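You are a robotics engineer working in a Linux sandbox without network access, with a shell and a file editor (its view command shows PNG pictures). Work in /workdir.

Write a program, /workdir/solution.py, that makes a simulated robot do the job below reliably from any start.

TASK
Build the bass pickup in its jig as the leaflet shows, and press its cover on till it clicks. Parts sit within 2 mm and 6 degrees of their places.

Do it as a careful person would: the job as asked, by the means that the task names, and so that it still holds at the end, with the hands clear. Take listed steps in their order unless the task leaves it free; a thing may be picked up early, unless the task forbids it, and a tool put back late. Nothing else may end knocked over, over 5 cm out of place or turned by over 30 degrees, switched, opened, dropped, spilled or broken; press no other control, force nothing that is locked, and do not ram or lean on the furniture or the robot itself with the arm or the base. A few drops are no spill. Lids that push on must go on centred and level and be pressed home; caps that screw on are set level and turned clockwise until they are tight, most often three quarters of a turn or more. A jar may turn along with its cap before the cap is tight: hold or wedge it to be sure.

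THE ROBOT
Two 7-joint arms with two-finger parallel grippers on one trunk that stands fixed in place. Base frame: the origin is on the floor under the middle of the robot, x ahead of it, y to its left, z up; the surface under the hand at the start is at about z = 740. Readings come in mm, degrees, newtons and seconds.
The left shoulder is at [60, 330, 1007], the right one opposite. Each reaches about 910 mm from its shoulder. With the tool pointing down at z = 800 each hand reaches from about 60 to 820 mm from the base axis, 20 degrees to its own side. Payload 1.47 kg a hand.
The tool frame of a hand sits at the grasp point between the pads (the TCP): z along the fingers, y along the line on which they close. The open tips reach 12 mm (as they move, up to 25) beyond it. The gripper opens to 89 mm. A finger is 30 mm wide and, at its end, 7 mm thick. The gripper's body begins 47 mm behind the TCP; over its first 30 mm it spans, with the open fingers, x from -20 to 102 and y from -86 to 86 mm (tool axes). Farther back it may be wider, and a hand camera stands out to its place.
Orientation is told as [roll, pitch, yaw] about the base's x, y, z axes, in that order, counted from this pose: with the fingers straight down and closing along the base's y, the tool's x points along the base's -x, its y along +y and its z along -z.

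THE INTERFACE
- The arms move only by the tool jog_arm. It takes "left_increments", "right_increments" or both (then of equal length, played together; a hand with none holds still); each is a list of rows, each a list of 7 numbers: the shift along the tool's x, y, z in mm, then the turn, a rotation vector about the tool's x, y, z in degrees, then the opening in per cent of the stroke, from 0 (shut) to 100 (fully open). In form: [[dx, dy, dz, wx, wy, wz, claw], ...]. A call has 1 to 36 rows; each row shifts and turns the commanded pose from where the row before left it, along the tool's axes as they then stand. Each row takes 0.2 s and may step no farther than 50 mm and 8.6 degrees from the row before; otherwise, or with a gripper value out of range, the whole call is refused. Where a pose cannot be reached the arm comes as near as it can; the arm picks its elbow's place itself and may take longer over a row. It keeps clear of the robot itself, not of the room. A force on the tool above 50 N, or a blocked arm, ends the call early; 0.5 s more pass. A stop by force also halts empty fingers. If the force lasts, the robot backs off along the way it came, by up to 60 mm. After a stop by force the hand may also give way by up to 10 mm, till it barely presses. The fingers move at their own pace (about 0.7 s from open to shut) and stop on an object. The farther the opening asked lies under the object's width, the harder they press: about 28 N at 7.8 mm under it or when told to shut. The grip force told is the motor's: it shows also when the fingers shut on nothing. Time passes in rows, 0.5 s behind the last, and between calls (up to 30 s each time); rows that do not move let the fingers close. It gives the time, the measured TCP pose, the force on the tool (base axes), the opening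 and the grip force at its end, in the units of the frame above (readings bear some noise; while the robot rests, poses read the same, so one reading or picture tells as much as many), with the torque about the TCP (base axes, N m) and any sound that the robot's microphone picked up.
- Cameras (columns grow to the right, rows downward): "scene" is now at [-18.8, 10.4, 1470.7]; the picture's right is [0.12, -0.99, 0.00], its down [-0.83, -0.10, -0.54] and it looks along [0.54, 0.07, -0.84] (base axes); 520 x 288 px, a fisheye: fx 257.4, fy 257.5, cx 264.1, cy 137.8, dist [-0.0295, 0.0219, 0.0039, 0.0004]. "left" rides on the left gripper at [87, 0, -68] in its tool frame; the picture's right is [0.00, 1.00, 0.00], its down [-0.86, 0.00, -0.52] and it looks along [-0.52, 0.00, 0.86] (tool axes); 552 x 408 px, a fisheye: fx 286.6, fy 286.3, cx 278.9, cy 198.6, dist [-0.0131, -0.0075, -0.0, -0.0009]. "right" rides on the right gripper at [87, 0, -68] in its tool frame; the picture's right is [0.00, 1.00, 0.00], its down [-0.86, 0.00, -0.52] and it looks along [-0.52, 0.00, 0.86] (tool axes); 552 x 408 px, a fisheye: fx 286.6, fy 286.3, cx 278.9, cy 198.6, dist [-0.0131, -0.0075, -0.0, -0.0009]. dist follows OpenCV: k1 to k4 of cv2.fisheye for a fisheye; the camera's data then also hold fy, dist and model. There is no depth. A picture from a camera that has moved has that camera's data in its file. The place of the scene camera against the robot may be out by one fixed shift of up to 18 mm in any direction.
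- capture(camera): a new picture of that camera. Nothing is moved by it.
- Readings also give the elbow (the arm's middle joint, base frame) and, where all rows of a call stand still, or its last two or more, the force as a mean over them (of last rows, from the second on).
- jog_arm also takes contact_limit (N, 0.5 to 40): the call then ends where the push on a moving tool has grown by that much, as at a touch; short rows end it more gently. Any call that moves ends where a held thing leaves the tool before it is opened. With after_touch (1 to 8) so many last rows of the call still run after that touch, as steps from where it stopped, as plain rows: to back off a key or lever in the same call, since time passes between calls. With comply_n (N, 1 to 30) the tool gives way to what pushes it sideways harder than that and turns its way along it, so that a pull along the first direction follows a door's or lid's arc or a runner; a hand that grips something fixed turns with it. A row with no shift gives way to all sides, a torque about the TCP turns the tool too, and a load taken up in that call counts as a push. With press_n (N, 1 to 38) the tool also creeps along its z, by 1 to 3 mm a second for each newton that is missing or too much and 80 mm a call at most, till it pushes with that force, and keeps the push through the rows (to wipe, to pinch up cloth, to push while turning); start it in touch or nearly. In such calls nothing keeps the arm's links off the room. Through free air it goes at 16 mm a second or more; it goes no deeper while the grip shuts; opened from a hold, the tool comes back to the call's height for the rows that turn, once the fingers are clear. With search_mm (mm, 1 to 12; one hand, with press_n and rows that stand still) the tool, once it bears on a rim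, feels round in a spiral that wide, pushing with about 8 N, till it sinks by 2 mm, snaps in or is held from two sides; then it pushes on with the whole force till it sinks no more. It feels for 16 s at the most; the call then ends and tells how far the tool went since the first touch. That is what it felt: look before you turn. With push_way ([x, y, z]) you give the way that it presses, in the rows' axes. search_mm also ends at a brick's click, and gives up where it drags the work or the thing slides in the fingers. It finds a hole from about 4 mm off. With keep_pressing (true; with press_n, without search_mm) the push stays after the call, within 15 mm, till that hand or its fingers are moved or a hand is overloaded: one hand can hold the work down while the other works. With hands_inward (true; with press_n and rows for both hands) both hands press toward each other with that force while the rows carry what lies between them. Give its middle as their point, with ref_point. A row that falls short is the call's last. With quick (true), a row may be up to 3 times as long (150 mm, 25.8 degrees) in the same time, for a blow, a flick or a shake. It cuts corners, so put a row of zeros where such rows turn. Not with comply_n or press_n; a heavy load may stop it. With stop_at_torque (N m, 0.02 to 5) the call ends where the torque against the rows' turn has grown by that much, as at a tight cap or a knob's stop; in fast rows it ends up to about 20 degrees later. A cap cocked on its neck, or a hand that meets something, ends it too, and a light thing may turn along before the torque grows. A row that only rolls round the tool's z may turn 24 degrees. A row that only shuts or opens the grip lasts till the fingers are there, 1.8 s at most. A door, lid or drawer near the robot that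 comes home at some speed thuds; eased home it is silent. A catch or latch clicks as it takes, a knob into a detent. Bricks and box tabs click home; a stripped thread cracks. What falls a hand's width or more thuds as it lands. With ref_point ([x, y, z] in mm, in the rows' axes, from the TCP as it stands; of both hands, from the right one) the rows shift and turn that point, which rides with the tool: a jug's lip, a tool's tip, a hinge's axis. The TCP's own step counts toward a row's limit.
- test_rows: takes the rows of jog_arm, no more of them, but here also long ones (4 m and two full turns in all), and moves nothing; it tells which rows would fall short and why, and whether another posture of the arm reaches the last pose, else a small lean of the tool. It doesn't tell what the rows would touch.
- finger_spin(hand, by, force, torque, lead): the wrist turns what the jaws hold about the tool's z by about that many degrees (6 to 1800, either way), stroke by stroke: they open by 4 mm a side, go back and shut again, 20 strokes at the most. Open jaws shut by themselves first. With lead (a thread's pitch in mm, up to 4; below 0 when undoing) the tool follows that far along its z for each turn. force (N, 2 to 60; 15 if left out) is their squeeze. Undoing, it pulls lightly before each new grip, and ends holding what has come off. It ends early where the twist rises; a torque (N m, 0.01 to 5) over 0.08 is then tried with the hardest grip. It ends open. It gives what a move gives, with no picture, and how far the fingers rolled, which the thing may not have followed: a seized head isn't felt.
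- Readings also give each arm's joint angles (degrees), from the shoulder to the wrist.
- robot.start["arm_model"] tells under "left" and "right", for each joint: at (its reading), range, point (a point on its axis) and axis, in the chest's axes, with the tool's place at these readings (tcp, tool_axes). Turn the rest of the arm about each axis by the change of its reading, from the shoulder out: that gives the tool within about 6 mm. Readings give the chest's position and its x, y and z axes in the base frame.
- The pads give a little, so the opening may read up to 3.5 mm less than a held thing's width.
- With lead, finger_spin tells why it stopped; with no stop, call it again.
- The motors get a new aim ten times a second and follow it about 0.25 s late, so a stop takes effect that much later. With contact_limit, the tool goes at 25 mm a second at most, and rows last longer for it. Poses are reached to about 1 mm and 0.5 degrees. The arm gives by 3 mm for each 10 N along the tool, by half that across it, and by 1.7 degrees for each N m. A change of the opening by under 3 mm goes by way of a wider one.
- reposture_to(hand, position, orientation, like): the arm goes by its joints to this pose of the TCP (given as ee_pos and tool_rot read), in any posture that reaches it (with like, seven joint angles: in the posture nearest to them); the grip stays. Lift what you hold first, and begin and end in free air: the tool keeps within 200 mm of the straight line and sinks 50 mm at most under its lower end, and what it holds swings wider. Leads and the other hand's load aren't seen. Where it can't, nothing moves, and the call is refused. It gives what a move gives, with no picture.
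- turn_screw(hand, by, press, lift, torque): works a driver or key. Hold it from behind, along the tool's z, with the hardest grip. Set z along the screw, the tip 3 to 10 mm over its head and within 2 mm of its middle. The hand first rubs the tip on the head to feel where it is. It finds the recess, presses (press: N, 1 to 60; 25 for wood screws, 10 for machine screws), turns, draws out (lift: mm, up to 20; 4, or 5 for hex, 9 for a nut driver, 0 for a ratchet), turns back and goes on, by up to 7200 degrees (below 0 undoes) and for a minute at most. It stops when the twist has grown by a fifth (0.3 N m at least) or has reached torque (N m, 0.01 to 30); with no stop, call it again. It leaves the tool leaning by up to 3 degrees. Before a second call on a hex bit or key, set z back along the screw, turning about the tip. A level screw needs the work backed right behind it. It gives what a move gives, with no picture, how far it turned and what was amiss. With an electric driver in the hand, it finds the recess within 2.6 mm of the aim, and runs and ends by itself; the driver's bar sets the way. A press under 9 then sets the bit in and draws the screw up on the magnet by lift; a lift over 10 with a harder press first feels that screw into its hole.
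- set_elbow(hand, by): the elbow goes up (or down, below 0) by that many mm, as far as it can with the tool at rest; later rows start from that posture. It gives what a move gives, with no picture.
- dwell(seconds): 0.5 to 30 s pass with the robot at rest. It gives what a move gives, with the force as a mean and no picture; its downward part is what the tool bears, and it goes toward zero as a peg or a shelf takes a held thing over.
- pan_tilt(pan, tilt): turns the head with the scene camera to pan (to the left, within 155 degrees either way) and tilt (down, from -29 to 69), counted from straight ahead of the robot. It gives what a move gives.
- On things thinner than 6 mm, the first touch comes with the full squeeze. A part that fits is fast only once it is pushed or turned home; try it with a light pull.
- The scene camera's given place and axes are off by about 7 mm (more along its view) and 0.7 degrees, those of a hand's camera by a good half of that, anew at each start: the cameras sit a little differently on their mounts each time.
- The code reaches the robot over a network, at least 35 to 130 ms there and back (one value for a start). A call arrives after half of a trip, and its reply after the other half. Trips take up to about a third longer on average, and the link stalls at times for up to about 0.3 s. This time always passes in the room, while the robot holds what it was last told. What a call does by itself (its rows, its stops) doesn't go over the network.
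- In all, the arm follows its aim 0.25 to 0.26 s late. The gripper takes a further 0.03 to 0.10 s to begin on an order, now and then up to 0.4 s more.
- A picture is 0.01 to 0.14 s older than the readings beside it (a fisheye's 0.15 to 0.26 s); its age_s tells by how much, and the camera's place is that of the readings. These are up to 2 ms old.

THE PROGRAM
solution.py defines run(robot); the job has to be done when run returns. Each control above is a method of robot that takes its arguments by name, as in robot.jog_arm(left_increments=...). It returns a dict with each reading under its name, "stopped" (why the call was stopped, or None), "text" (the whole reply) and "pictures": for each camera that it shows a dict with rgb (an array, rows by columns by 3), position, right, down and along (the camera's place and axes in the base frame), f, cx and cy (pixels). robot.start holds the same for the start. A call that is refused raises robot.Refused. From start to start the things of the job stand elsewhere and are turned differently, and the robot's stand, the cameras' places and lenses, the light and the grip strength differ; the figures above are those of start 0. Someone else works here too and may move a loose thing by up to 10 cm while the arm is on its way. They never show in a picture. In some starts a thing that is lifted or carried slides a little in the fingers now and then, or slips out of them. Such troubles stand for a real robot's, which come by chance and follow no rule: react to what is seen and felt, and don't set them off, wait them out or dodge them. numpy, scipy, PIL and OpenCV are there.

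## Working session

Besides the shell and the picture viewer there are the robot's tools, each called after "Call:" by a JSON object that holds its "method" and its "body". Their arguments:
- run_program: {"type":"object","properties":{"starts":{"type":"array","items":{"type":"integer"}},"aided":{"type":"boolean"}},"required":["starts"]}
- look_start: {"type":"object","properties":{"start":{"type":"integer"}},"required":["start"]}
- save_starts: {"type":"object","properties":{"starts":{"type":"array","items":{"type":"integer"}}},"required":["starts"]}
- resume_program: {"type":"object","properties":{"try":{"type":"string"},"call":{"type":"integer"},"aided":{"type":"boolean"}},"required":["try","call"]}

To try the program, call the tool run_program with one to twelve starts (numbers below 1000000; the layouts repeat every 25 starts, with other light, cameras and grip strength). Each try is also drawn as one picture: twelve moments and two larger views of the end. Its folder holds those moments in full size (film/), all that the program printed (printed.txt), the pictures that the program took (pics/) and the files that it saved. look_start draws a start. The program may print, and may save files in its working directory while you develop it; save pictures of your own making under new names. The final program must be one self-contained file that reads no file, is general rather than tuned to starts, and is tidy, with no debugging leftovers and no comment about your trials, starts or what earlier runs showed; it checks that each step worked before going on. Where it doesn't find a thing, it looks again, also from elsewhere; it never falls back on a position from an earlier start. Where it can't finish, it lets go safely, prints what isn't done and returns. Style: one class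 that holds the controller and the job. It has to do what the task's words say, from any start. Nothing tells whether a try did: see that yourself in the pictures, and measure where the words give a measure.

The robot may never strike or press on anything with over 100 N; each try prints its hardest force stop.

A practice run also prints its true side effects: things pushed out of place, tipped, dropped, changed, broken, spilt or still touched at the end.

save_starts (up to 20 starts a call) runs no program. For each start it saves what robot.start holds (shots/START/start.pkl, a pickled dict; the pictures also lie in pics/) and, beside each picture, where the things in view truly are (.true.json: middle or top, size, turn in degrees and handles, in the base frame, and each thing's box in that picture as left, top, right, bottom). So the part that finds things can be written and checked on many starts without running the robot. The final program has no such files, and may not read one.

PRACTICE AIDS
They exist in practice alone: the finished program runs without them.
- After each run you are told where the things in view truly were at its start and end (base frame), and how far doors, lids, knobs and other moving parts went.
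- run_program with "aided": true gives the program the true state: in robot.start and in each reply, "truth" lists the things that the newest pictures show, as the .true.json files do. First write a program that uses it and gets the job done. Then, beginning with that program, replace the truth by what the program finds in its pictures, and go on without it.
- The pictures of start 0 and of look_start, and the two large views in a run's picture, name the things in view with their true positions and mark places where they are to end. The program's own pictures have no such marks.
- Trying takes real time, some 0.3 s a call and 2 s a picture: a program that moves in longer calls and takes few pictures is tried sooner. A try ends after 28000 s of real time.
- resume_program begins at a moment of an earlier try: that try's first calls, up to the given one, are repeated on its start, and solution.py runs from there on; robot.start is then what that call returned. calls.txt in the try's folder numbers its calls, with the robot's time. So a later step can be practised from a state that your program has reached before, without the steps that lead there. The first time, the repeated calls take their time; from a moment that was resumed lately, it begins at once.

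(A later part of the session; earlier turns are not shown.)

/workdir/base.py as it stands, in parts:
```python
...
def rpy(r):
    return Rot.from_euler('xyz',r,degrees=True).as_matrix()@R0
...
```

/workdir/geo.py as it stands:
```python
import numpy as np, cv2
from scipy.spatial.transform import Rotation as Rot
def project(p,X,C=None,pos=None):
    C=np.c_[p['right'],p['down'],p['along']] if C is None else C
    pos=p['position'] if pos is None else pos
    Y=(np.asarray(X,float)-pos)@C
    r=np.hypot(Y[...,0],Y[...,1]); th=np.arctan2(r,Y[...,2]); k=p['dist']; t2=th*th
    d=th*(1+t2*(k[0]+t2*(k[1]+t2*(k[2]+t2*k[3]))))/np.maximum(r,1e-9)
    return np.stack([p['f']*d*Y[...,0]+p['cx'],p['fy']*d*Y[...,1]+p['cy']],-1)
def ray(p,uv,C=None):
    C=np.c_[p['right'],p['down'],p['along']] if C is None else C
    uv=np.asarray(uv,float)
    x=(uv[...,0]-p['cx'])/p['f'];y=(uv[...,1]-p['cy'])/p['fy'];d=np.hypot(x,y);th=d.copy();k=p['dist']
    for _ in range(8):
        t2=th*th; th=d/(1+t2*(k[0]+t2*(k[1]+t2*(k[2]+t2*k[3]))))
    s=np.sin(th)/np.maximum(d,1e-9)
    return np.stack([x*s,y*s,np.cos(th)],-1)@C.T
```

Call:
{"method": "run_program", "body": {"starts": [0], "aided": true}}

```text
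start 0: the program ran to its end; ended at 129 s after 122 calls; force stops 0; side effects: none; picture: runs/006_start0/film.png
truly, at the start (base frame, mm): pickup baseplate middle [588.0, 239.0, 750.0], turned -102.0 degrees; ferrite bar middle [541.0, 103.0, 757.0], turned -96.0 degrees; wound coil middle [603.0, 36.0, 746.0], turned -95.0 degrees; wound coil middle [699.0, 322.0, 746.0], turned 147.0 degrees; pole piece middle [491.0, 215.0, 752.0], turned 129.0 degrees; pole piece middle [683.0, 192.0, 752.0], turned 156.0 degrees; pole piece middle [575.0, -75.0, 752.0], turned 37.0 degrees; pole piece middle [759.0, 116.0, 752.0], turned -86.0 degrees; pole piece middle [503.0, -90.0, 752.0], turned 81.0 degrees; pole piece middle [670.0, 261.0, 752.0], turned 5.0 degrees; pole piece middle [558.0, -3.0, 752.0], turned 38.0 degrees; pole piece middle [592.0, 159.0, 752.0], turned 64.0 degrees; pickup cover middle [531.0, -176.0, 750.0], turned 173.0 degrees; magnet rest middle [541.0, 103.0, 747.0], turned -96.0 degrees; pole holder middle [685.0, -130.0, 747.0], turned -90.0 degrees
truly, at the end (base frame, mm): pickup baseplate middle [588.0, 239.0, 750.0], turned -102.0 degrees; ferrite bar middle [541.0, 103.0, 757.0], turned -96.0 degrees; wound coil middle [603.0, 36.0, 746.0], turned -95.0 degrees; wound coil middle [699.0, 322.0, 746.0], turned 147.0 degrees; pole piece middle [491.0, 215.0, 752.0], turned 129.0 degrees; pole piece middle [683.0, 192.0, 752.0], turned 156.0 degrees; pole piece middle [575.0, -75.0, 752.0], turned 37.0 degrees; pole piece middle [759.0, 116.0, 752.0], turned -86.0 degrees; pole piece middle [503.0, -90.0, 752.0], turned 81.0 degrees; pole piece middle [670.0, 261.0, 752.0], turned 5.0 degrees; pole piece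 middle [558.0, -3.0, 752.0], turned 38.0 degrees; pole piece middle [592.0, 159.0, 752.0], turned 64.0 degrees; pickup cover middle [531.0, -176.0, 750.0], turned 173.0 degrees; magnet rest middle [541.0, 103.0, 747.0], turned -96.0 degrees; leaflet middle [923.0, 93.0, 873.0], turned -84.0 degrees; pole holder middle [685.0, -130.0, 747.0], turned -90.0 degrees
.0 None 103.2 [-56.2, 89.4, 96.7, 105.8, -88.1, 96.0, -51.8] {}
go [639.2 268.6 806.3] left -> [639.4, 269.7, 807.7] [-0.2, 20.3, 29.5] F [0.8, 0.7, 0.1] T [0.0, 0.02, 0.01] op 89.0 0.0 None 106.5 [-38.1, 90.4, 97.7, 69.8, -74.5, 106.3, -115.1] {}
go [626.8 230.8 813.8] left -> [626.2, 232.2, 815.4] [-0.1, 0.2, -12.3] F [0.3, 0.3, 0.0] T [-0.05, 0.01, 0.01] op 89.0 0.1 None 109.7 [-45.5, 90.0, 97.9, 95.7, -89.0, 98.0, -142.0] {}
go [603.1 235.8 823.5] left -> [603.0, 236.2, 825.2] [0.1, -19.8, -12.3] F [-0.2, -0.9, -0.4] T [0.0, -0.07, -0.01] op 89.0 0.1 None 112.0 [-62.7, 94.0, 96.7, 121.4, -104.3, 84.1, -134.0] {}
go [607.8 204.7 813.8] left -> [606.0, 212.1, 817.3] [1.2, -4.0, -50.3] F [-0.2, 0.6, 0.5] T [-0.01, -0.01, 0.01] op 89.0 0.1 None 115.2 [-49.4, 90.5, 97.7, 104.5, -90.1, 93.6, -175.2] {'left hand out of reach, approached as far as the arm can': 'row 7 (row 7: joint 7 at its end (1 is at the shoulder); short by 3.0 mm and 5.0 degrees)'}
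go [579.8 200.2 813.8] left -> [605.3, 212.1, 816.2] [1.2, -3.9, -50.2] F [-0.6, 0.4, 0.7] T [0.01, 0.02, 0.0] op 89.0 0.1 None 117.2 [-49.9, 86.2, 94.5, 104.7, -86.7, 89.6, -175.1] {'left hand out of reach, approached as far as the arm can': 'row 1 (row 1: joint 7 at its end (1 is at the shoulder); short by 3.0 mm and 6.0 degrees)'}
go [575.7 181.2 796.3] left -> [605.1, 213.1, 815.5] [1.5, -3.6, -50.7] F [0.6, -0.7, -0.4] T [0.02, 0.01, -0.01] op 89.0 0.1 None 119.3 [-49.7, 87.6, 95.5, 104.6, -88.0, 91.3, -175.5] {'left hand out of reach, approached as far as the arm can': 'row 1 (row 1: joint 7 at its end (1 is at the shoulder); short by 6.0 mm and 6.0 degrees)'}
go [557.6 213.5 813.8] left -> [605.1, 213.1, 815.4] [1.5, -3.6, -50.7] F [0.6, 0.6, 0.5] T [0.02, -0.03, -0.02] op 89.0 0.1 None 121.2 [-49.7, 87.6, 95.5, 104.6, -88.0, 91.2, -175.5] {'left hand out of reach, approached as far as the arm can': 'row 1 (row 1: joint 7 at its end (1 is at the shoulder); short by 4.0 mm and 7.0 degrees)'}
go [733.7 299.5 812. ] left -> [612.7, 219.6, 815.7] [1.2, -3.4, -49.1] F [-0.5, -0.4, 0.3] T [-0.03, 0.01, -0.02] op 89.0 0.0 None 123.2 [-49.3, 87.3, 95.3, 102.8, -87.7, 91.2, -175.4] {'left hand out of reach, approached as far as the arm can': 'row 1 (row 1: joint 7 at its end (1 is at the shoulder); short by 28.0 mm and 3.0 degrees)'}
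go [721.5 356.7 812. ] left -> [722.2, 355.9, 810.4] [0.1, -0.1, 57.3] F [-0.4, -0.1, 0.5] T [0.01, 0.0, 0.05] op 89.0 0.0 None 128.2 [-40.4, 86.1, 92.9, 67.8, -87.6, 94.2, -95.2] {}
```

```bash
cd /workdir; cut -c1-230 runs/006_start0/printed.txt | sed -E 's/ F .* op [0-9.]+ [0-9.-]+//'
```

```text
go [ 380  420 1090] left -> [379.6, 420.6, 1091.3] [-0.2, 0.0, 0.0] None 1.4 [51.3, -45.7, -42.7, 121.0, -29.0, 95.2, -164.5] {}
go [ 553.7 -176.   870.8] right -> [553.0, -177.6, 870.3] [0.0, 0.1, 0.1] None 3.1 [17.7, 15.1, -0.5, 114.5, 0.2, 50.4, -163.0] {}
go [ 562.8 -176.   858.6] right -> [563.4, -177.4, 859.2] [-0.2, 15.0, 0.0] None 5.5 [15.0, 28.3, 0.4, 94.9, 3.7, 71.3, -166.4] {}
go [ 459.3 -176.   882.9] right -> [460.3, -176.2, 883.7] [0.0, -15.2, 0.0] None 8.3 [19.6, -8.8, 3.0, 146.1, -11.0, 29.0, -148.5] {}
go [ 550.4 -207.1  876.1] right -> [550.5, -208.2, 877.2] [15.0, -0.2, 0.1] None 12.4 [117.6, -46.0, -98.8, 118.0, -38.5, 55.2, -143.6] {}
go [ 589.1 -142.4  885.5] right -> [589.1, -142.0, 887.2] [-14.8, 0.0, -0.1] None 15.4 [159.6, -43.1, -118.4, 91.7, -49.6, 81.2, -128.3] {}
go [ 551.9 -196.9  852. ] right -> [552.1, -196.8, 851.7] [-0.1, -0.1, -44.9] None 18.5 [137.2, -32.6, -115.5, 115.1, -36.3, 55.6, -94.8] {}
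go [ 531.  -205.5  852. ] right -> [531.2, -206.4, 850.5] [0.0, -0.1, -90.0] None 21.7 [137.6, -23.4, -119.5, 121.4, -27.0, 49.8, -56.0] {}
go [ 531. -181.  883.] right -> [531.1, -181.5, 883.1] [0.1, 14.8, -89.9] None 24.2 [124.2, -24.6, -107.8, 123.0, -12.6, 45.9, -67.6] {}
go [ 503.1 -209.2  866.6] right -> [503.6, -209.3, 866.9] [0.2, 0.1, -130.0] None 27.4 [135.3, -11.7, -118.7, 127.6, -14.0, 47.4, -24.4] {}
go [ 532.9 -259.8  988.2] right -> [531.8, -261.4, 987.8] [10.1, 0.0, -59.9] None 31.3 [128.2, 10.9, -124.5, 122.4, 16.3, 55.7, -124.6] {}
go [ 551.  -159.2  861.4] right -> [551.8, -159.3, 862.1] [0.2, -0.1, 40.1] None 36.1 [139.3, -38.0, -110.7, 111.5, -41.2, 60.5, -173.1] {}
go [ 531.  -166.5  854.5] right -> [542.5, -163.5, 858.0] [0.0, -0.1, 60.9] None 38.6 [134.7, -90.1, -75.8, 110.2, -85.2, 103.3, -175.5] {'right hand out of reach, approached a
go [ 506.7 -220.4  907.6] right -> [542.3, -164.2, 858.0] [0.0, 0.1, 60.9] None 40.6 [136.5, -96.2, -71.7, 110.0, -89.8, 109.4, -175.3] {'right hand out of reach, approached a
go [ 437.6 -176.   931.7] right -> [436.6, -176.4, 930.6] [-0.3, -0.2, -0.1] None 44.3 [128.5, -92.0, -62.0, 126.0, -74.6, 113.8, -102.7] {}
go [ 704.4 -130.   874.2] right -> [704.7, -127.6, 875.9] [-0.4, 0.1, 0.0] None 47.5 [165.9, -84.8, -77.0, 57.3, -92.9, 104.1, -136.6] {}
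go [ 684.1 -128.4  875.8] right -> [683.0, -127.5, 876.0] [0.1, -10.3, -60.2] None 51.0 [161.9, -83.5, -79.7, 70.7, -97.0, 105.7, -68.7] {}
go [ 694.7 -113.2  874.2] right -> [693.1, -115.4, 874.3] [-1.7, -1.1, 43.1] None 56.0 [162.6, -83.8, -79.8, 64.8, -90.5, 100.9, -175.3] {'right hand out of reach, approached as
go [642.7  36.  816.8] right -> [689.7, -34.9, 845.8] [-0.8, -1.7, 12.9] None 58.9 [175.6, -81.1, -90.5, 53.6, -84.2, 94.0, -143.6] {'right hand out of reach, approached as 
go [603.   64.  822.7] right -> [641.8, 18.3, 831.8] [0.8, -6.4, 55.5] None 62.1 [169.8, -84.9, -86.9, 70.3, -86.0, 88.2, -175.1] {'right hand out of reach, approached as far as 
go [622.8  55.8 822.7] right -> [622.9, 54.4, 822.7] [0.3, -10.0, 44.8] None 64.2 [170.1, -85.3, -88.6, 76.2, -89.2, 83.1, -158.2] {}
go [580.7 103.  823.8] right -> [608.5, 71.6, 823.6] [1.0, -6.4, 28.7] None 66.6 [175.4, -83.6, -89.7, 71.7, -87.2, 86.7, -141.4] {'right hand out of reach, approached as far as
go [541.  142.7 823.8] right -> [607.3, 71.6, 823.6] [1.1, -6.4, 29.8] None 68.5 [175.2, -83.7, -89.6, 72.1, -87.2, 86.6, -142.4] {'right hand out of reach, approached as far as
go [590.5 -75.  837.5] right -> [589.7, -74.6, 838.0] [0.2, -20.0, 0.0] None 71.5 [143.5, -79.7, -88.1, 110.9, -99.0, 82.7, -104.1] {}
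go [580.3 -60.5 837.5] right -> [581.2, -61.5, 838.5] [0.0, -19.9, 62.8] None 75.4 [138.0, -90.6, -84.3, 109.3, -90.3, 75.8, -175.4] {'right hand out of reach, approached as fa
go [ 450 -250 1000] right -> [427.7, -234.1, 1002.2] [0.1, -0.2, -7.1] None 79.5 [110.8, -71.7, -58.1, 124.2, -56.3, 103.6, -108.4] {}
go [704.4  40.  880.2] left -> [703.7, 38.8, 881.7] [0.1, 0.1, 0.0] None 83.0 [34.7, 63.3, -31.1, 37.6, 27.6, 83.8, -163.7] {}
go [684.3  40.7 864.7] left -> [684.3, 40.1, 865.7] [-0.1, -14.9, -45.0] None 86.9 [-16.3, 57.4, 61.3, 80.2, -52.0, 57.3, -175.6] {}
go [685.   35.3 856.5] left -> [683.7, 39.6, 864.9] [-0.3, -14.9, -51.7] None 89.3 [-21.5, 86.1, 97.2, 77.1, -88.7, 83.0, -175.7] {'left hand out of reach, approached as far as the a
go [681.5  41.3 856.5] left -> [681.6, 40.9, 855.5] [0.0, -20.3, -19.6] None 92.1 [-24.9, 84.4, 93.4, 87.4, -98.6, 78.9, -135.8] {}
go [692.   44.1 864.4] left -> [691.7, 42.5, 863.4] [-0.1, -10.3, 30.2] None 95.5 [-8.0, 80.7, 92.5, 62.8, -93.1, 95.5, -95.5] {}
go [685.   91.5 851.2] left -> [685.4, 92.1, 849.7] [-0.5, 15.0, 90.1] None 100.0 [-25.2, 89.7, 100.2, 73.0, -83.0, 88.3, -41.6] {}
go [596.2 277.8 813.8] left -> [596.0, 277.0, 810.7] [-0.5, -0.2, 78.5] None 103.2 [-56.2, 89.4, 96.7, 105.8, -88.1, 96.0, -51.8] {}
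go [639.2 268.6 806.3] left -> [639.4, 269.7, 807.7] [-0.2, 20.3, 29.5] None 106.5 [-38.1, 90.4, 97.7, 69.8, -74.5, 106.3, -115.1] {}
go [626.8 230.8 813.8] left -> [626.2, 232.2, 815.4] [-0.1, 0.2, -12.3] None 109.7 [-45.5, 90.0, 97.9, 95.7, -89.0, 98.0, -142.0] {}
go [603.1 235.8 823.5] left -> [603.0, 236.2, 825.2] [0.1, -19.8, -12.3] None 112.0 [-62.7, 94.0, 96.7, 121.4, -104.3, 84.1, -134.0] {}
go [607.8 204.7 813.8] left -> [606.0, 212.1, 817.3] [1.2, -4.0, -50.3] None 115.2 [-49.4, 90.5, 97.7, 104.5, -90.1, 93.6, -175.2] {'left hand out of reach, approached as far a
go [579.8 200.2 813.8] left -> [605.3, 212.1, 816.2] [1.2, -3.9, -50.2] None 117.2 [-49.9, 86.2, 94.5, 104.7, -86.7, 89.6, -175.1] {'left hand out of reach, approached as far as t
go [575.7 181.2 796.3] left -> [605.1, 213.1, 815.5] [1.5, -3.6, -50.7] None 119.3 [-49.7, 87.6, 95.5, 104.6, -88.0, 91.3, -175.5] {'left hand out of reach, approached as far a
go [557.6 213.5 813.8] left -> [605.1, 213.1, 815.4] [1.5, -3.6, -50.7] None 121.2 [-49.7, 87.6, 95.5, 104.6, -88.0, 91.2, -175.5] {'left hand out of reach, approached as far as
go [733.7 299.5 812. ] left -> [612.7, 219.6, 815.7] [1.2, -3.4, -49.1] None 123.2 [-49.3, 87.3, 95.3, 102.8, -87.7, 91.2, -175.4] {'left hand out of reach, approached as far 
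go [721.5 356.7 812. ] left -> [722.2, 355.9, 810.4] [0.1, -0.1, 57.3] None 128.2 [-40.4, 86.1, 92.9, 67.8, -87.6, 94.2, -95.2] {}
```

```bash
cd /workdir; cat > ba1.py <<'E'
import pickle,numpy as np,cv2
from geo import *
from base import rpy
from scipy.optimize import least_squares
from scipy.ndimage import map_coordinates
np.set_printoptions(precision=3,suppress=True,linewidth=200)
S=[s for s in pickle.load(open('runs/006_start0/shots.pkl','rb')) if s[0][0]=='r']
def cam(s,he,src='cam'):
    p=s[2];C=np.c_[p['right'],p['down'],p['along']]
    u,_,vt=np.linalg.svd(C);C=u@vt
    return C@Rot.from_rotvec(np.radians(he[3:6])).as_matrix(), p['position']+C@he[:3]
def ortho(s,he,c,half,res=0.1):
    C,pos=cam(s,he)
    g=np.arange(-half,half+1e-6,res)
    X=np.stack(np.broadcast_arrays(c[0]+g[:,None],c[1]+g[None,:],c[2]),-1)
    uv=project(s[2],X,C,pos).astype('f4')
    return cv2.remap(s[2]['rgb'].astype('f4'),uv[...,0],uv[...,1],cv2.INTER_CUBIC),g
a=np.radians(173);u=np.array([np.cos(a),np.sin(a),0]);v=np.array([-np.sin(a),np.cos(a),0])
P=np.array([np.array([531,-176,760])+u*i*19+v*j*22 for i in(-1.5,-.5,.5,1.5) for j in(-.5,.5)])
he=np.zeros(6)
for it in range(3):
    obs=[]
    for k,s in enumerate(S):
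        for j,c in enumerate(P):
            im,g=ortho(s,he,c,11 if it==0 else 8)
            G=im.sum(2);thr=(np.percentile(G,80)+np.percentile(G,5))/2
            n,l,st,ce=cv2.connectedComponentsWithStats((G<thr).astype('u1'))
            i=1+np.argmax(st[1:,4])
            if st[i,0]==0 or st[i,1]==0 or st[i,0]+st[i,2]==len(g) or st[i,1]+st[i,3]==len(g):continue
            X=c+[g[0]+ce[i,1]*.1,g[0]+ce[i,0]*.1,0]
            obs.append((k,j,project(s[2],X,*cam(s,he)),2*np.sqrt(st[i,4]*.01/np.pi)))
    def res(x):
        cs=[cam(s,x[:6]) for s in S];Q=x[6:].reshape(-1,3)
        return np.concatenate([project(S[k][2],Q[j],*cs[k])-uv for k,j,uv,_ in obs])
    r=least_squares(res,np.r_[he,P.ravel()],loss='soft_l1',f_scale=.4)
    he=r.x[:6];P=r.x[6:].reshape(-1,3)
    print(len(obs),he,np.sqrt(np.mean(r.fun**2)))
print(P,P.mean(0),np.median([o[3] for o in obs]))
print(np.linalg.norm(P[2:]-P[:-2],axis=1),np.linalg.norm(P[1::2]-P[::2],axis=1))
f=r.fun.reshape(-1,2)
for k,s in enumerate(S):
    m=np.array([o[0]==k for o in obs])
    # free pose
    C,pos=cam(s,he)
    oo=[o for o in obs if o[0]==k]
    q=least_squares(lambda x:np.concatenate([project(s[2],P[j],C,pos+x)-uv for _,j,uv,_ in oo]),np.zeros(3))
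    R=rpy(s[3]['right_tool_rot'])
    d=np.array(s[3]['right_ee_pos'])+R@[86.7,0,-67.5]-s[2]['position']
    print(s[0],m.sum(),f[m].mean(0),f[m].std(0),'shift',q.x,'ee-cam',d,np.std(q.fun).round(3))
E
python3 ba1.py
```

```text
42 [ 0.038  4.297  0.541 -0.351  0.818  0.279] 0.13570570182328917
112 [ 0.24   4.028  0.946 -0.419  0.769  0.286] 0.1814784259720185
112 [ 0.238  4.028  0.945 -0.419  0.769  0.285] 0.1816806293840264
[[ 560.696 -167.75   758.776]
 [ 557.947 -190.606  758.855]
 [ 541.78  -165.483  758.839]
 [ 539.064 -188.343  758.884]
 [ 522.9   -163.24   758.869]
 [ 520.17  -186.088  758.949]
 [ 504.021 -160.974  758.934]
 [ 501.311 -183.848  759.01 ]] [ 530.986 -175.792  758.89 ] 9.895055297188886
[19.051 19.018 19.013 19.029 19.015 18.991] [23.021 23.021 23.011 23.033]
r0 8 [0.294 0.009] [0.034 0.088] shift [-0.068  0.193  0.226] ee-cam [ 0.   0.6 -0.1] 0.06
r1 8 [ 0.215 -0.011] [0.035 0.035] shift [-0.002  0.144 -0.035] ee-cam [0.124 0.436 0.039] 0.034
r2 8 [-0.111  0.046] [0.045 0.076] shift [ 0.2   -0.093 -0.15 ] ee-cam [ 0.109  0.    -0.116] 0.058
r3 8 [0.035 0.009] [0.04 0.05] shift [-0.012  0.009  0.061] ee-cam [ 0.09   0.292 -0.124] 0.045
r4 8 [ 0.073 -0.13 ] [0.061 0.044] shift [-0.11   0.081  0.113] ee-cam [-0.17   0.094 -0.039] 0.052
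r5 8 [0.104 0.009] [0.049 0.056] shift [0.047 0.04  0.004] ee-cam [0.446 0.459 0.2  ] 0.052
r6 8 [-0.226  0.033] [0.073 0.028] shift [-0.135 -0.113 -0.284] ee-cam [ 0.297  0.099 -0.4  ] 0.022
r7 8 [-0.121 -0.047] [0.032 0.06 ] shift [-0.094  0.017 -0.077] ee-cam [-0.05   0.38   0.108] 0.048
r8 8 [0.181 0.12 ] [0.038 0.047] shift [ 0.019 -0.156 -0.131] ee-cam [ 0.241  0.17  -0.349] 0.033
r9 8 [-0.084  0.026] [0.024 0.037] shift [-0.116 -0.089  0.329] ee-cam [ 0.078  0.416 -0.174] 0.026
r10 8 [-0.273  0.014] [0.057 0.047] shift [ 0.11  -0.133  0.029] ee-cam [ 0.038  0.006 -0.   ] 0.053
r11 8 [-0.641  0.044] [0.043 0.042] shift [ 0.347 -0.221  0.138] ee-cam [ 0.557 -0.122 -0.249] 0.044
r12 8 [ 0.169 -0.128] [0.059 0.032] shift [-0.157 -0.066  0.114] ee-cam [-0.085  0.081  0.102] 0.039
r13 8 [0.123 0.005] [0.059 0.061] shift [ 0.112  0.128 -0.145] ee-cam [ 0.065  0.253 -0.104] 0.059
```

```bash
cd /workdir; cat > crop.py <<'E'
import pickle,numpy as np,cv2,sys
from geo import *
def cam(p,he):
    C=np.c_[p['right'],p['down'],p['along']]
    u,_,vt=np.linalg.svd(C);C=u@vt
    return C@Rot.from_rotvec(np.radians(he[3:6])).as_matrix(), p['position']+C@np.array(he[:3])
def look(p,he,T,w=130,h=80,res=0.14,gain=1.0):
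    # virtual pinhole aimed at T
    C,pos=cam(p,he);T=np.array(T,float)
    z=T-pos;z/=np.linalg.norm(z);x=-C[:,0]+z*(z@C[:,0]);x/=np.linalg.norm(x);y=np.cross(z,x)
    gx=np.arange(-w/2,w/2,res);gy=np.arange(-h/2,h/2,res)
    X=T+gx[None,:,None]*x+gy[:,None,None]*y
    uv=project(p,X,C,pos).astype('f4')
    im=cv2.remap(p['rgb'],uv[...,0],uv[...,1],cv2.INTER_CUBIC)
    return np.clip(255*(im/255.)**gain,0,255).astype('u1')
def sheet(ims,cols,out):
    h=max(i.shape[0] for i in ims);w=max(i.shape[1] for i in ims)
    W=np.zeros((h*((len(ims)+cols-1)//cols),w*cols,3),'u1')
    for k,i in enumerate(ims): W[(k//cols)*h:(k//cols)*h+i.shape[0],(k%cols)*w:(k%cols)*w+i.shape[1]]=i
    cv2.imwrite(out,W[:,:,::-1])
def load(f): return {s[0]:s for s in pickle.load(open(f,'rb'))}
E
python3 - <<'E'
from crop import *
S=load('runs/006_start0/shots.pkl');S3=load('runs/003_start0/shots.pkl')
z=np.zeros(6)
sheet([look(S[n][2],z,[588,239,748],gain=.75) for n in ['l7','l8','l9','l10']],2,'v/m.png')
sheet([look(S[n][2],z,T,gain=.55) for n,T in [('s5',[603,36,748]),('l15',[699,322,748])]]+[look(S3[n][2],z,T,gain=.55) for n,T in [('c4',[603,36,748]),('c2',[541,103,757])]],2,'v/m2.png')
E
```

```text
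(no output)
```

View /workdir/v/m.png

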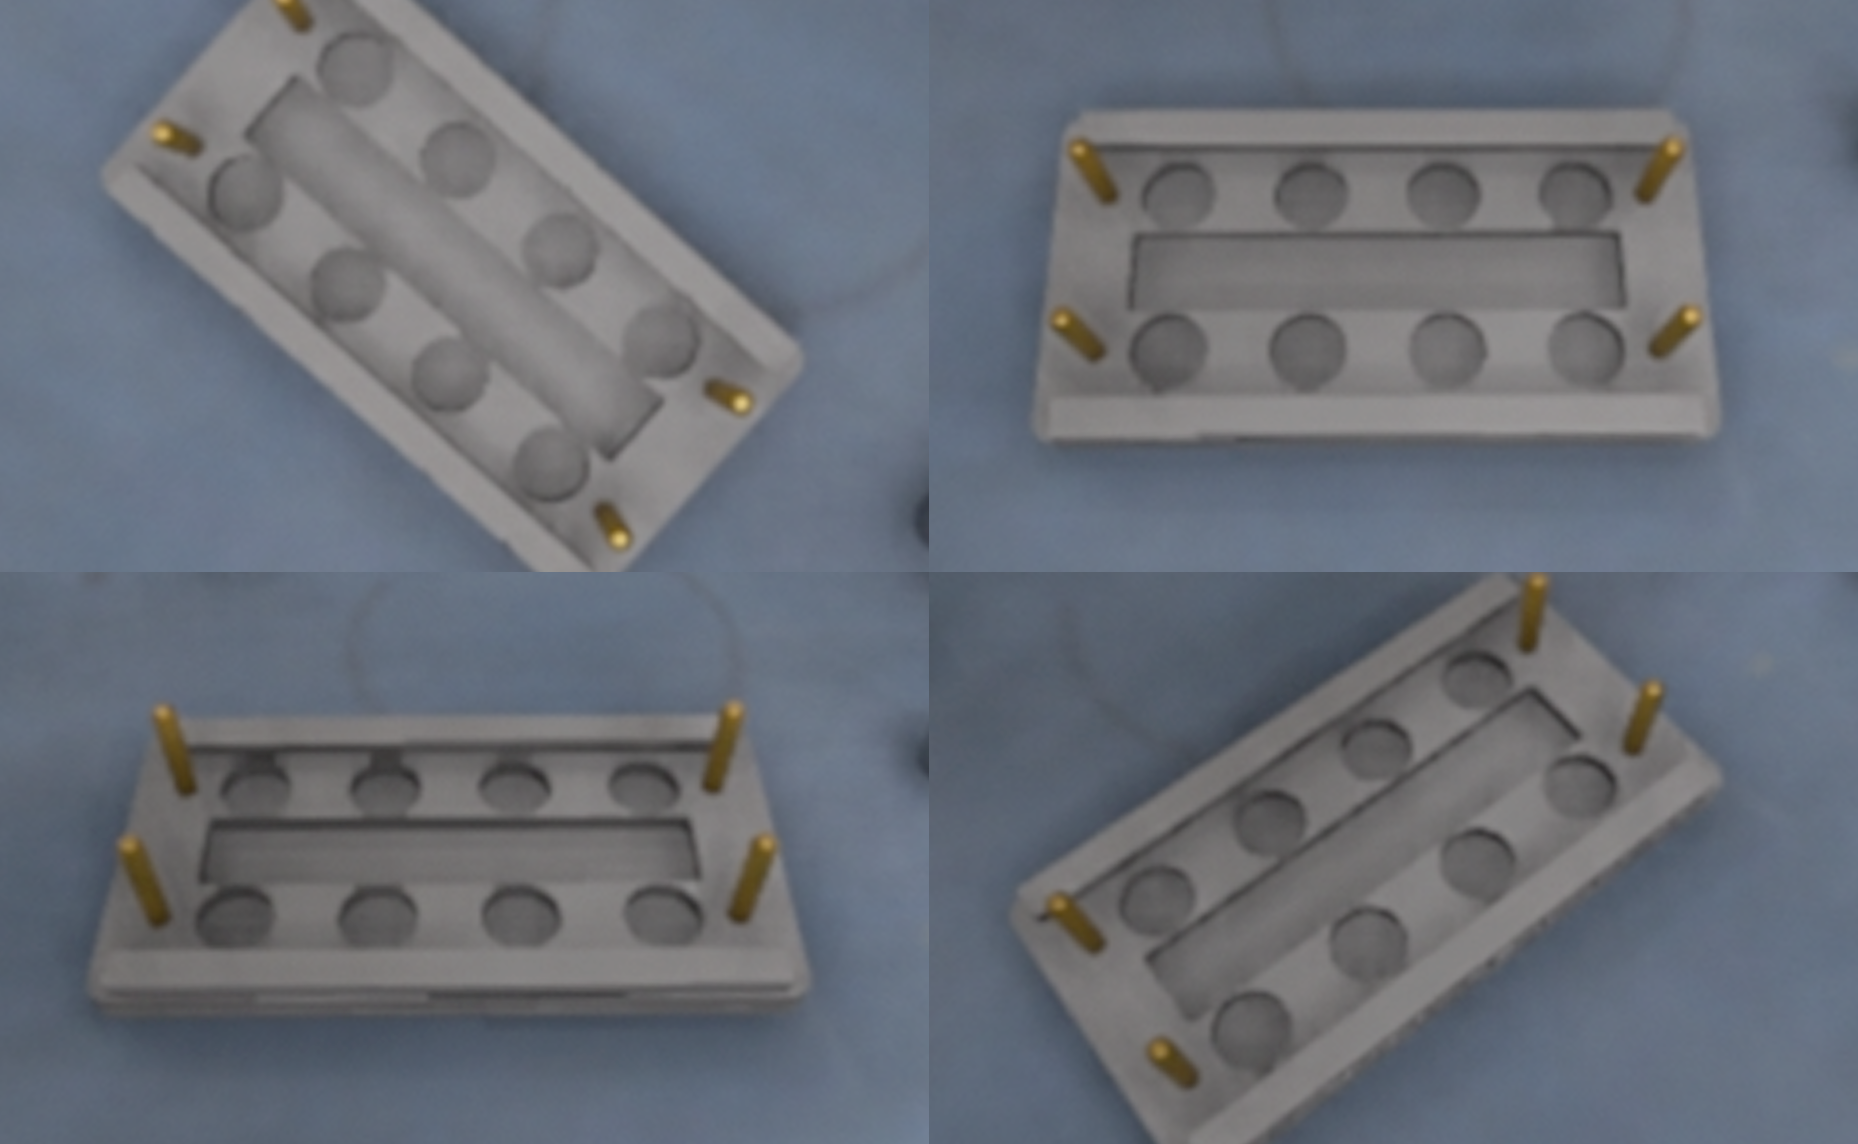

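View /workdir/v/m2.png

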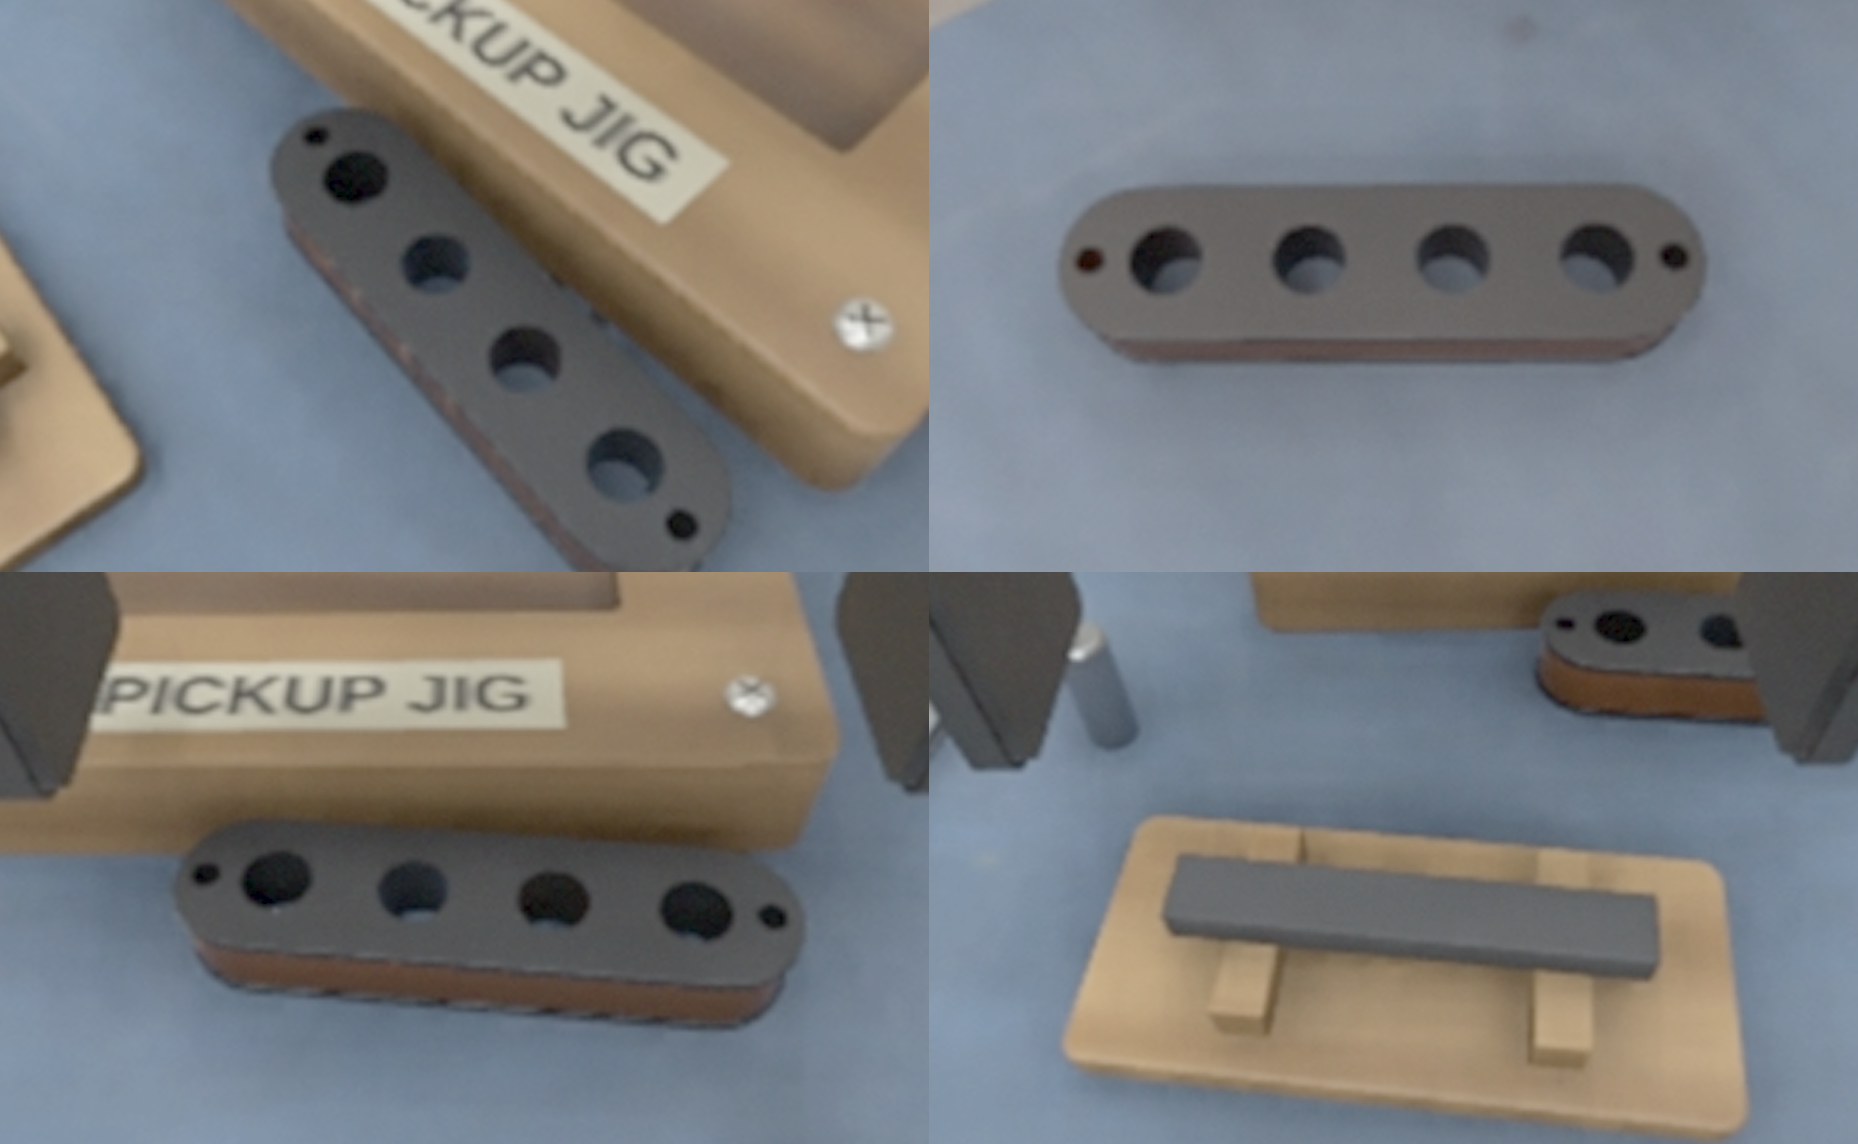

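```bash
cd /workdir; cat >> crop.py <<'E'
def ortho(p,he,c,yaw,w,h,res=0.15,gain=1.,grid=10):
    C,pos=cam(p,he);a=np.radians(yaw)
    u=np.array([np.cos(a),np.sin(a),0]);v=np.array([np.sin(a),-np.cos(a),0])
    gx=np.arange(-w/2,w/2,res);gy=np.arange(-h/2,h/2,res)
    X=np.array(c,float)+gx[None,:,None]*u+gy[:,None,None]*v
    uv=project(p,X,C,pos).astype('f4')
    im=cv2.remap(p['rgb'],uv[...,0],uv[...,1],cv2.INTER_CUBIC)
    im=np.clip(255*(im/255.)**gain,0,255).astype('u1')
    if grid:
        for x in np.arange(-200,201,grid):
            for y in np.arange(-200,201,grid):
                cv2.circle(im,(int(round((x+w/2)/res)),int(round((y+h/2)/res))),2 if x and y else 3,(255,0,0) if x and y else (0,255,0),-1)
    return im
HR=[0.238,4.028,0.945,-0.419,0.769,0.285]
E
python3 - <<'E'
from crop import *
S=load('runs/006_start0/shots.pkl');S3=load('runs/003_start0/shots.pkl')
sheet([ortho(s[2],HR,[685,40,762],-90,180,130,.2) for s in [S3['c1'],S3['c5'],S['s3'],S['s4']]],2,'v/m.png')
E
```

```text
(no output)
```

View /workdir/v/m.png

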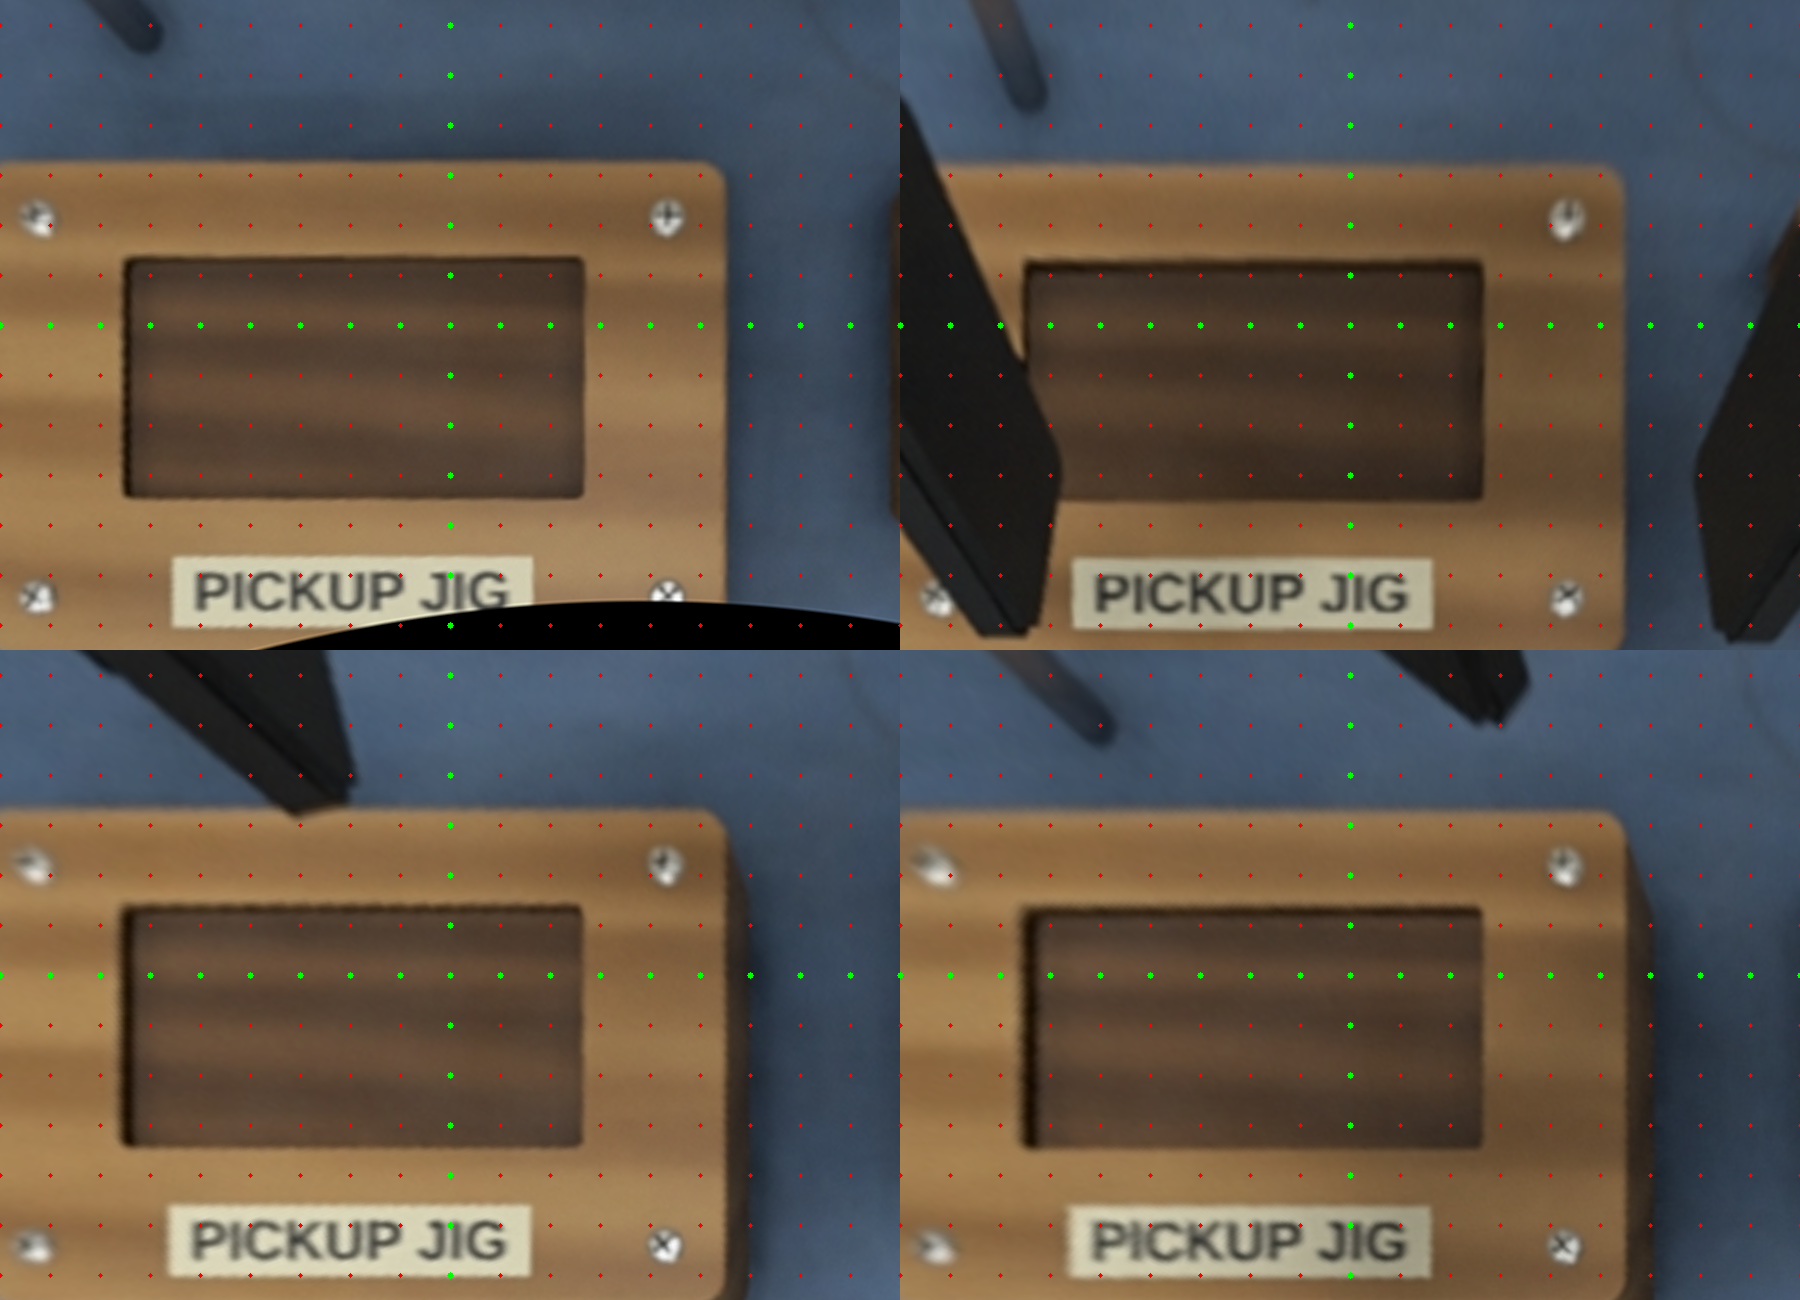

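```bash
cd /workdir; cat > ef.py <<'E'
import numpy as np,cv2
from crop import *
from scipy.optimize import least_squares
from scipy.ndimage import gaussian_filter1d
np.set_printoptions(precision=2,suppress=True,linewidth=200)
LUM=np.array([.3,.5,.2]);BLUE=np.array([-.7,0,.7])
def line(a,b,n,w,step=1.5,trim=2,hide=0):
    a,b=np.array(a,float),np.array(b,float);L=np.linalg.norm(b-a);t=(b-a)/L
    k=max(2,int(round(L)/step)) if not isinstance(step,int) else step
    P=a+np.linspace(trim,L-trim,k)[:,None]*t
    return np.c_[P,np.tile(np.r_[t,n,w,hide],(k,1))]
def rect(cx,cy,z,l,wd,w,k=(40,20),trim=2,hide=0):
    return np.vstack([line([cx-l/2,cy+s*wd/2,z],[cx+l/2,cy+s*wd/2,z],[0,s,0],w,k[0],trim,hide) for s in(-1,1)]+[line([cx+s*l/2,cy-wd/2,z],[cx+s*l/2,cy+wd/2,z],[s,0,0],w,k[1],trim,hide) for s in(-1,1)])
def arc(cx,cy,z,r,w,k=20,a0=0,a1=360,hide=0):
    a=np.radians(a0+(np.arange(k)+.5)/k*(a1-a0));n=np.c_[np.cos(a),np.sin(a),0*a]
    return np.c_[n*r+[cx,cy,z],-n[:,1],n[:,0],0*a,n,np.tile(np.r_[w,hide],(k,1))]
def place(M,x,y,yaw):
    R=Rot.from_euler('z',yaw,degrees=True).as_matrix();M=M.copy()
    M[:,:3]=M[:,:3]@R.T+[x,y,0];M[:,3:6]=M[:,3:6]@R.T;M[:,6:9]=M[:,6:9]@R.T
    return M
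def measure(p,he,M,reach):
    C,pos=cam(p,he);X=M[:,:3]
    uv=project(p,X,C,pos);t=project(p,X+.1*M[:,3:6],C,pos)-uv;t/=np.linalg.norm(t,axis=1)[:,None]
    n=np.c_[-t[:,1],t[:,0]];n*=np.sign(((project(p,X+.1*M[:,6:9],C,pos)-uv)*n).sum(1))[:,None]
    s=np.arange(-reach-2,reach+2.01,.25)
    img=p['rgb'].astype('f4');prof=0
    for o in(-.7,0,.7):
        q=(uv[:,None]+s[None,:,None]*n[:,None]+o*t[:,None]).astype('f4')
        prof=prof+cv2.remap(img,q[...,0],q[...,1],cv2.INTER_CUBIC)/3
    g=gaussian_filter1d((prof*M[:,None,9:12]).sum(2),2.,axis=1,order=1,mode='nearest')*4
    gi=g[:,8:-8];k=np.argmax(gi*(1-.3*(s[8:-8]/reach)**2),1)+8
    i=np.arange(len(M))
    for _ in range(3): k=np.clip(k+(g[i,k+1]>g[i,k])-(g[i,k-1]>g[i,k]).astype(int),1,len(s)-2)
    a,b,c=g[i,k-1],g[i,k],g[i,k+1]
    d=s[k]+.25*np.clip((a-c)/np.minimum(2*(a-2*b+c),-1e-6),-1,1)
    facing=((pos-X)*M[:,6:9]).sum(1)/np.linalg.norm(pos-X,axis=1)
    ok=(b>1)&(abs(d)<reach)&(uv[:,0]>4)&(uv[:,0]<547)&(uv[:,1]>4)&(uv[:,1]<403)&(M[:,12]*facing<=-0.02*abs(M[:,12]))&(prof.max(2).max(1)>40)
    return uv+d[:,None]*n,n,ok,b
def fit(views,he,model,x0,free,freehe=(),reaches=(8,5,3,2,1.5,1.5),out=None,T=None):
    x=dict(x0);he={h:np.array(v,float) for h,v in he.items()}
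    def unpack(v):
        y=dict(x);y.update(zip(free,v));H=dict(he)
        for i,h in enumerate(freehe):H[h]=v[len(free)+6*i:len(free)+6*i+6]
        return y,H
    for reach in reaches:
        obs=[measure(s[2],he[s[1]],model(x,cam(s[2],he[s[1]])[1]),reach) for s in views]
        v0=np.r_[[x[k] for k in free],*[he[h] for h in freehe]]
        def res(v):
            y,H=unpack(v);r=[]
            for s,(uv,n,ok,b) in zip(views,obs):
                C,pos=cam(s[2],H[s[1]])
                r.append((((project(s[2],model(y,pos)[ok,:3],C,pos)-uv[ok])*n[ok]).sum(1)))
            return np.concatenate(r+[(v-v0)*.3])
        r=least_squares(res,v0,loss='cauchy',f_scale=reach/5)
        x,he=unpack(r.x)
    print({k:round(float(x[k]),2) for k in free},{h:he[h] for h in freehe},'mad',np.median(abs(r.fun)).round(3),len(r.fun))
    if out:
        ims=[]
        for s,(uv,n,ok,b) in zip(views,obs):
            C,pos=cam(s[2],he[s[1]]);q=project(s[2],model(x,pos)[:,:3],C,pos)
            lo=np.maximum(q.min(0)-10,0).astype(int);hi=np.minimum(q.max(0)+10,[552,408]).astype(int)
            k=min(620/(hi-lo)[0],420/(hi-lo)[1])
            im=cv2.warpAffine((255*(s[2]['rgb']/255.)**.7).astype('u1'),np.array([[k,0,-lo[0]*k],[0,k,-lo[1]*k]]),(620,420),flags=cv2.INTER_CUBIC)
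            e=abs(((q-uv)*n).sum(1))
            for a,o,d in zip(q,ok,e):
                cv2.circle(im,tuple(np.round((a-lo)*k*4).astype(int)),5,(0,255,0) if o and d<.4 else (255,0,0) if o else (0,0,255),-1,cv2.LINE_AA,2)
            ims.append(im[::-1,::-1])
        sheet(ims,3,out)
    return x,he
E
cat > m1.py <<'E'
from ef import *
S=load('runs/006_start0/shots.pkl');S3=load('runs/003_start0/shots.pkl')
def jig(x,pos):
    M=np.vstack([rect(0,0,x['z'],x['L'],x['W'],LUM),rect(0,x['ly'],x['z']+x['lz'],x['lL'],x['lW'],[0,-.3,-.7],(30,6)),rect(0,x['oy'],x['z']+x['oz'],x['oL'],x['oW'],BLUE,(30,20),6,1)])
    return place(M,x['x'],x['y'],x['yaw'])
x0=dict(x=675,y=60,yaw=-90,z=762,L=92.4,W=48.4,ly=-43,lz=0,lL=72,lW=14,oy=-6,oL=150,oW=98,oz=0)
he={'right':HR,'left':np.zeros(6)}
x,he=fit([S[n] for n in('s3','s4','s5','s0','s1','s2')],he,jig,x0,['x','y','z','yaw'])
VL=[S['l%d'%i] for i in range(6)]
x,he=fit(VL,he,jig,x,[],['left'],reaches=(16,12,8,5,3,2))
x,he=fit(VL,he,jig,x,list(x0),['left'],reaches=(3,2,1.5),out='v/m.png')
x,he=fit(VL+[S[n] for n in('s3','s4','s5')],he,jig,x,list(x0),['left'],reaches=(3,2,1.5),out='v/m.png')
E
time python3 m1.py
```

```text
{'x': 674.71, 'y': 59.76, 'z': 762.08, 'yaw': -90.04} {} mad 0.224 1179
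{} {'left': array([-4.21, -2.82,  1.96,  0.21,  0.36,  0.02])} mad 0.481 1503
{'x': 675.68, 'y': 59.82, 'yaw': -89.87, 'z': 761.59, 'L': 93.69, 'W': 49.23, 'ly': -43.39, 'lz': 0.46, 'lL': 72.83, 'lW': 14.32, 'oy': -6.13, 'oL': 151.29, 'oW': 101.03, 'oz': -0.56} {'left': array([-3.26, -2.85,  1.39, -0.06,  0.11, -0.02])} mad 0.115 1606
{'x': 675.58, 'y': 59.87, 'yaw': -89.84, 'z': 761.09, 'L': 94.12, 'W': 49.45, 'ly': -43.61, 'lz': 0.72, 'lL': 73.1, 'lW': 14.34, 'oy': -6.18, 'oL': 152.01, 'oW': 101.45, 'oz': -0.51} {'left': array([-3.39, -3.19,  0.91, -0.12,  0.15, -0.06])} mad 0.153 2295
real	0m27.116s
user	0m30.690s
sys	0m0.395s
```

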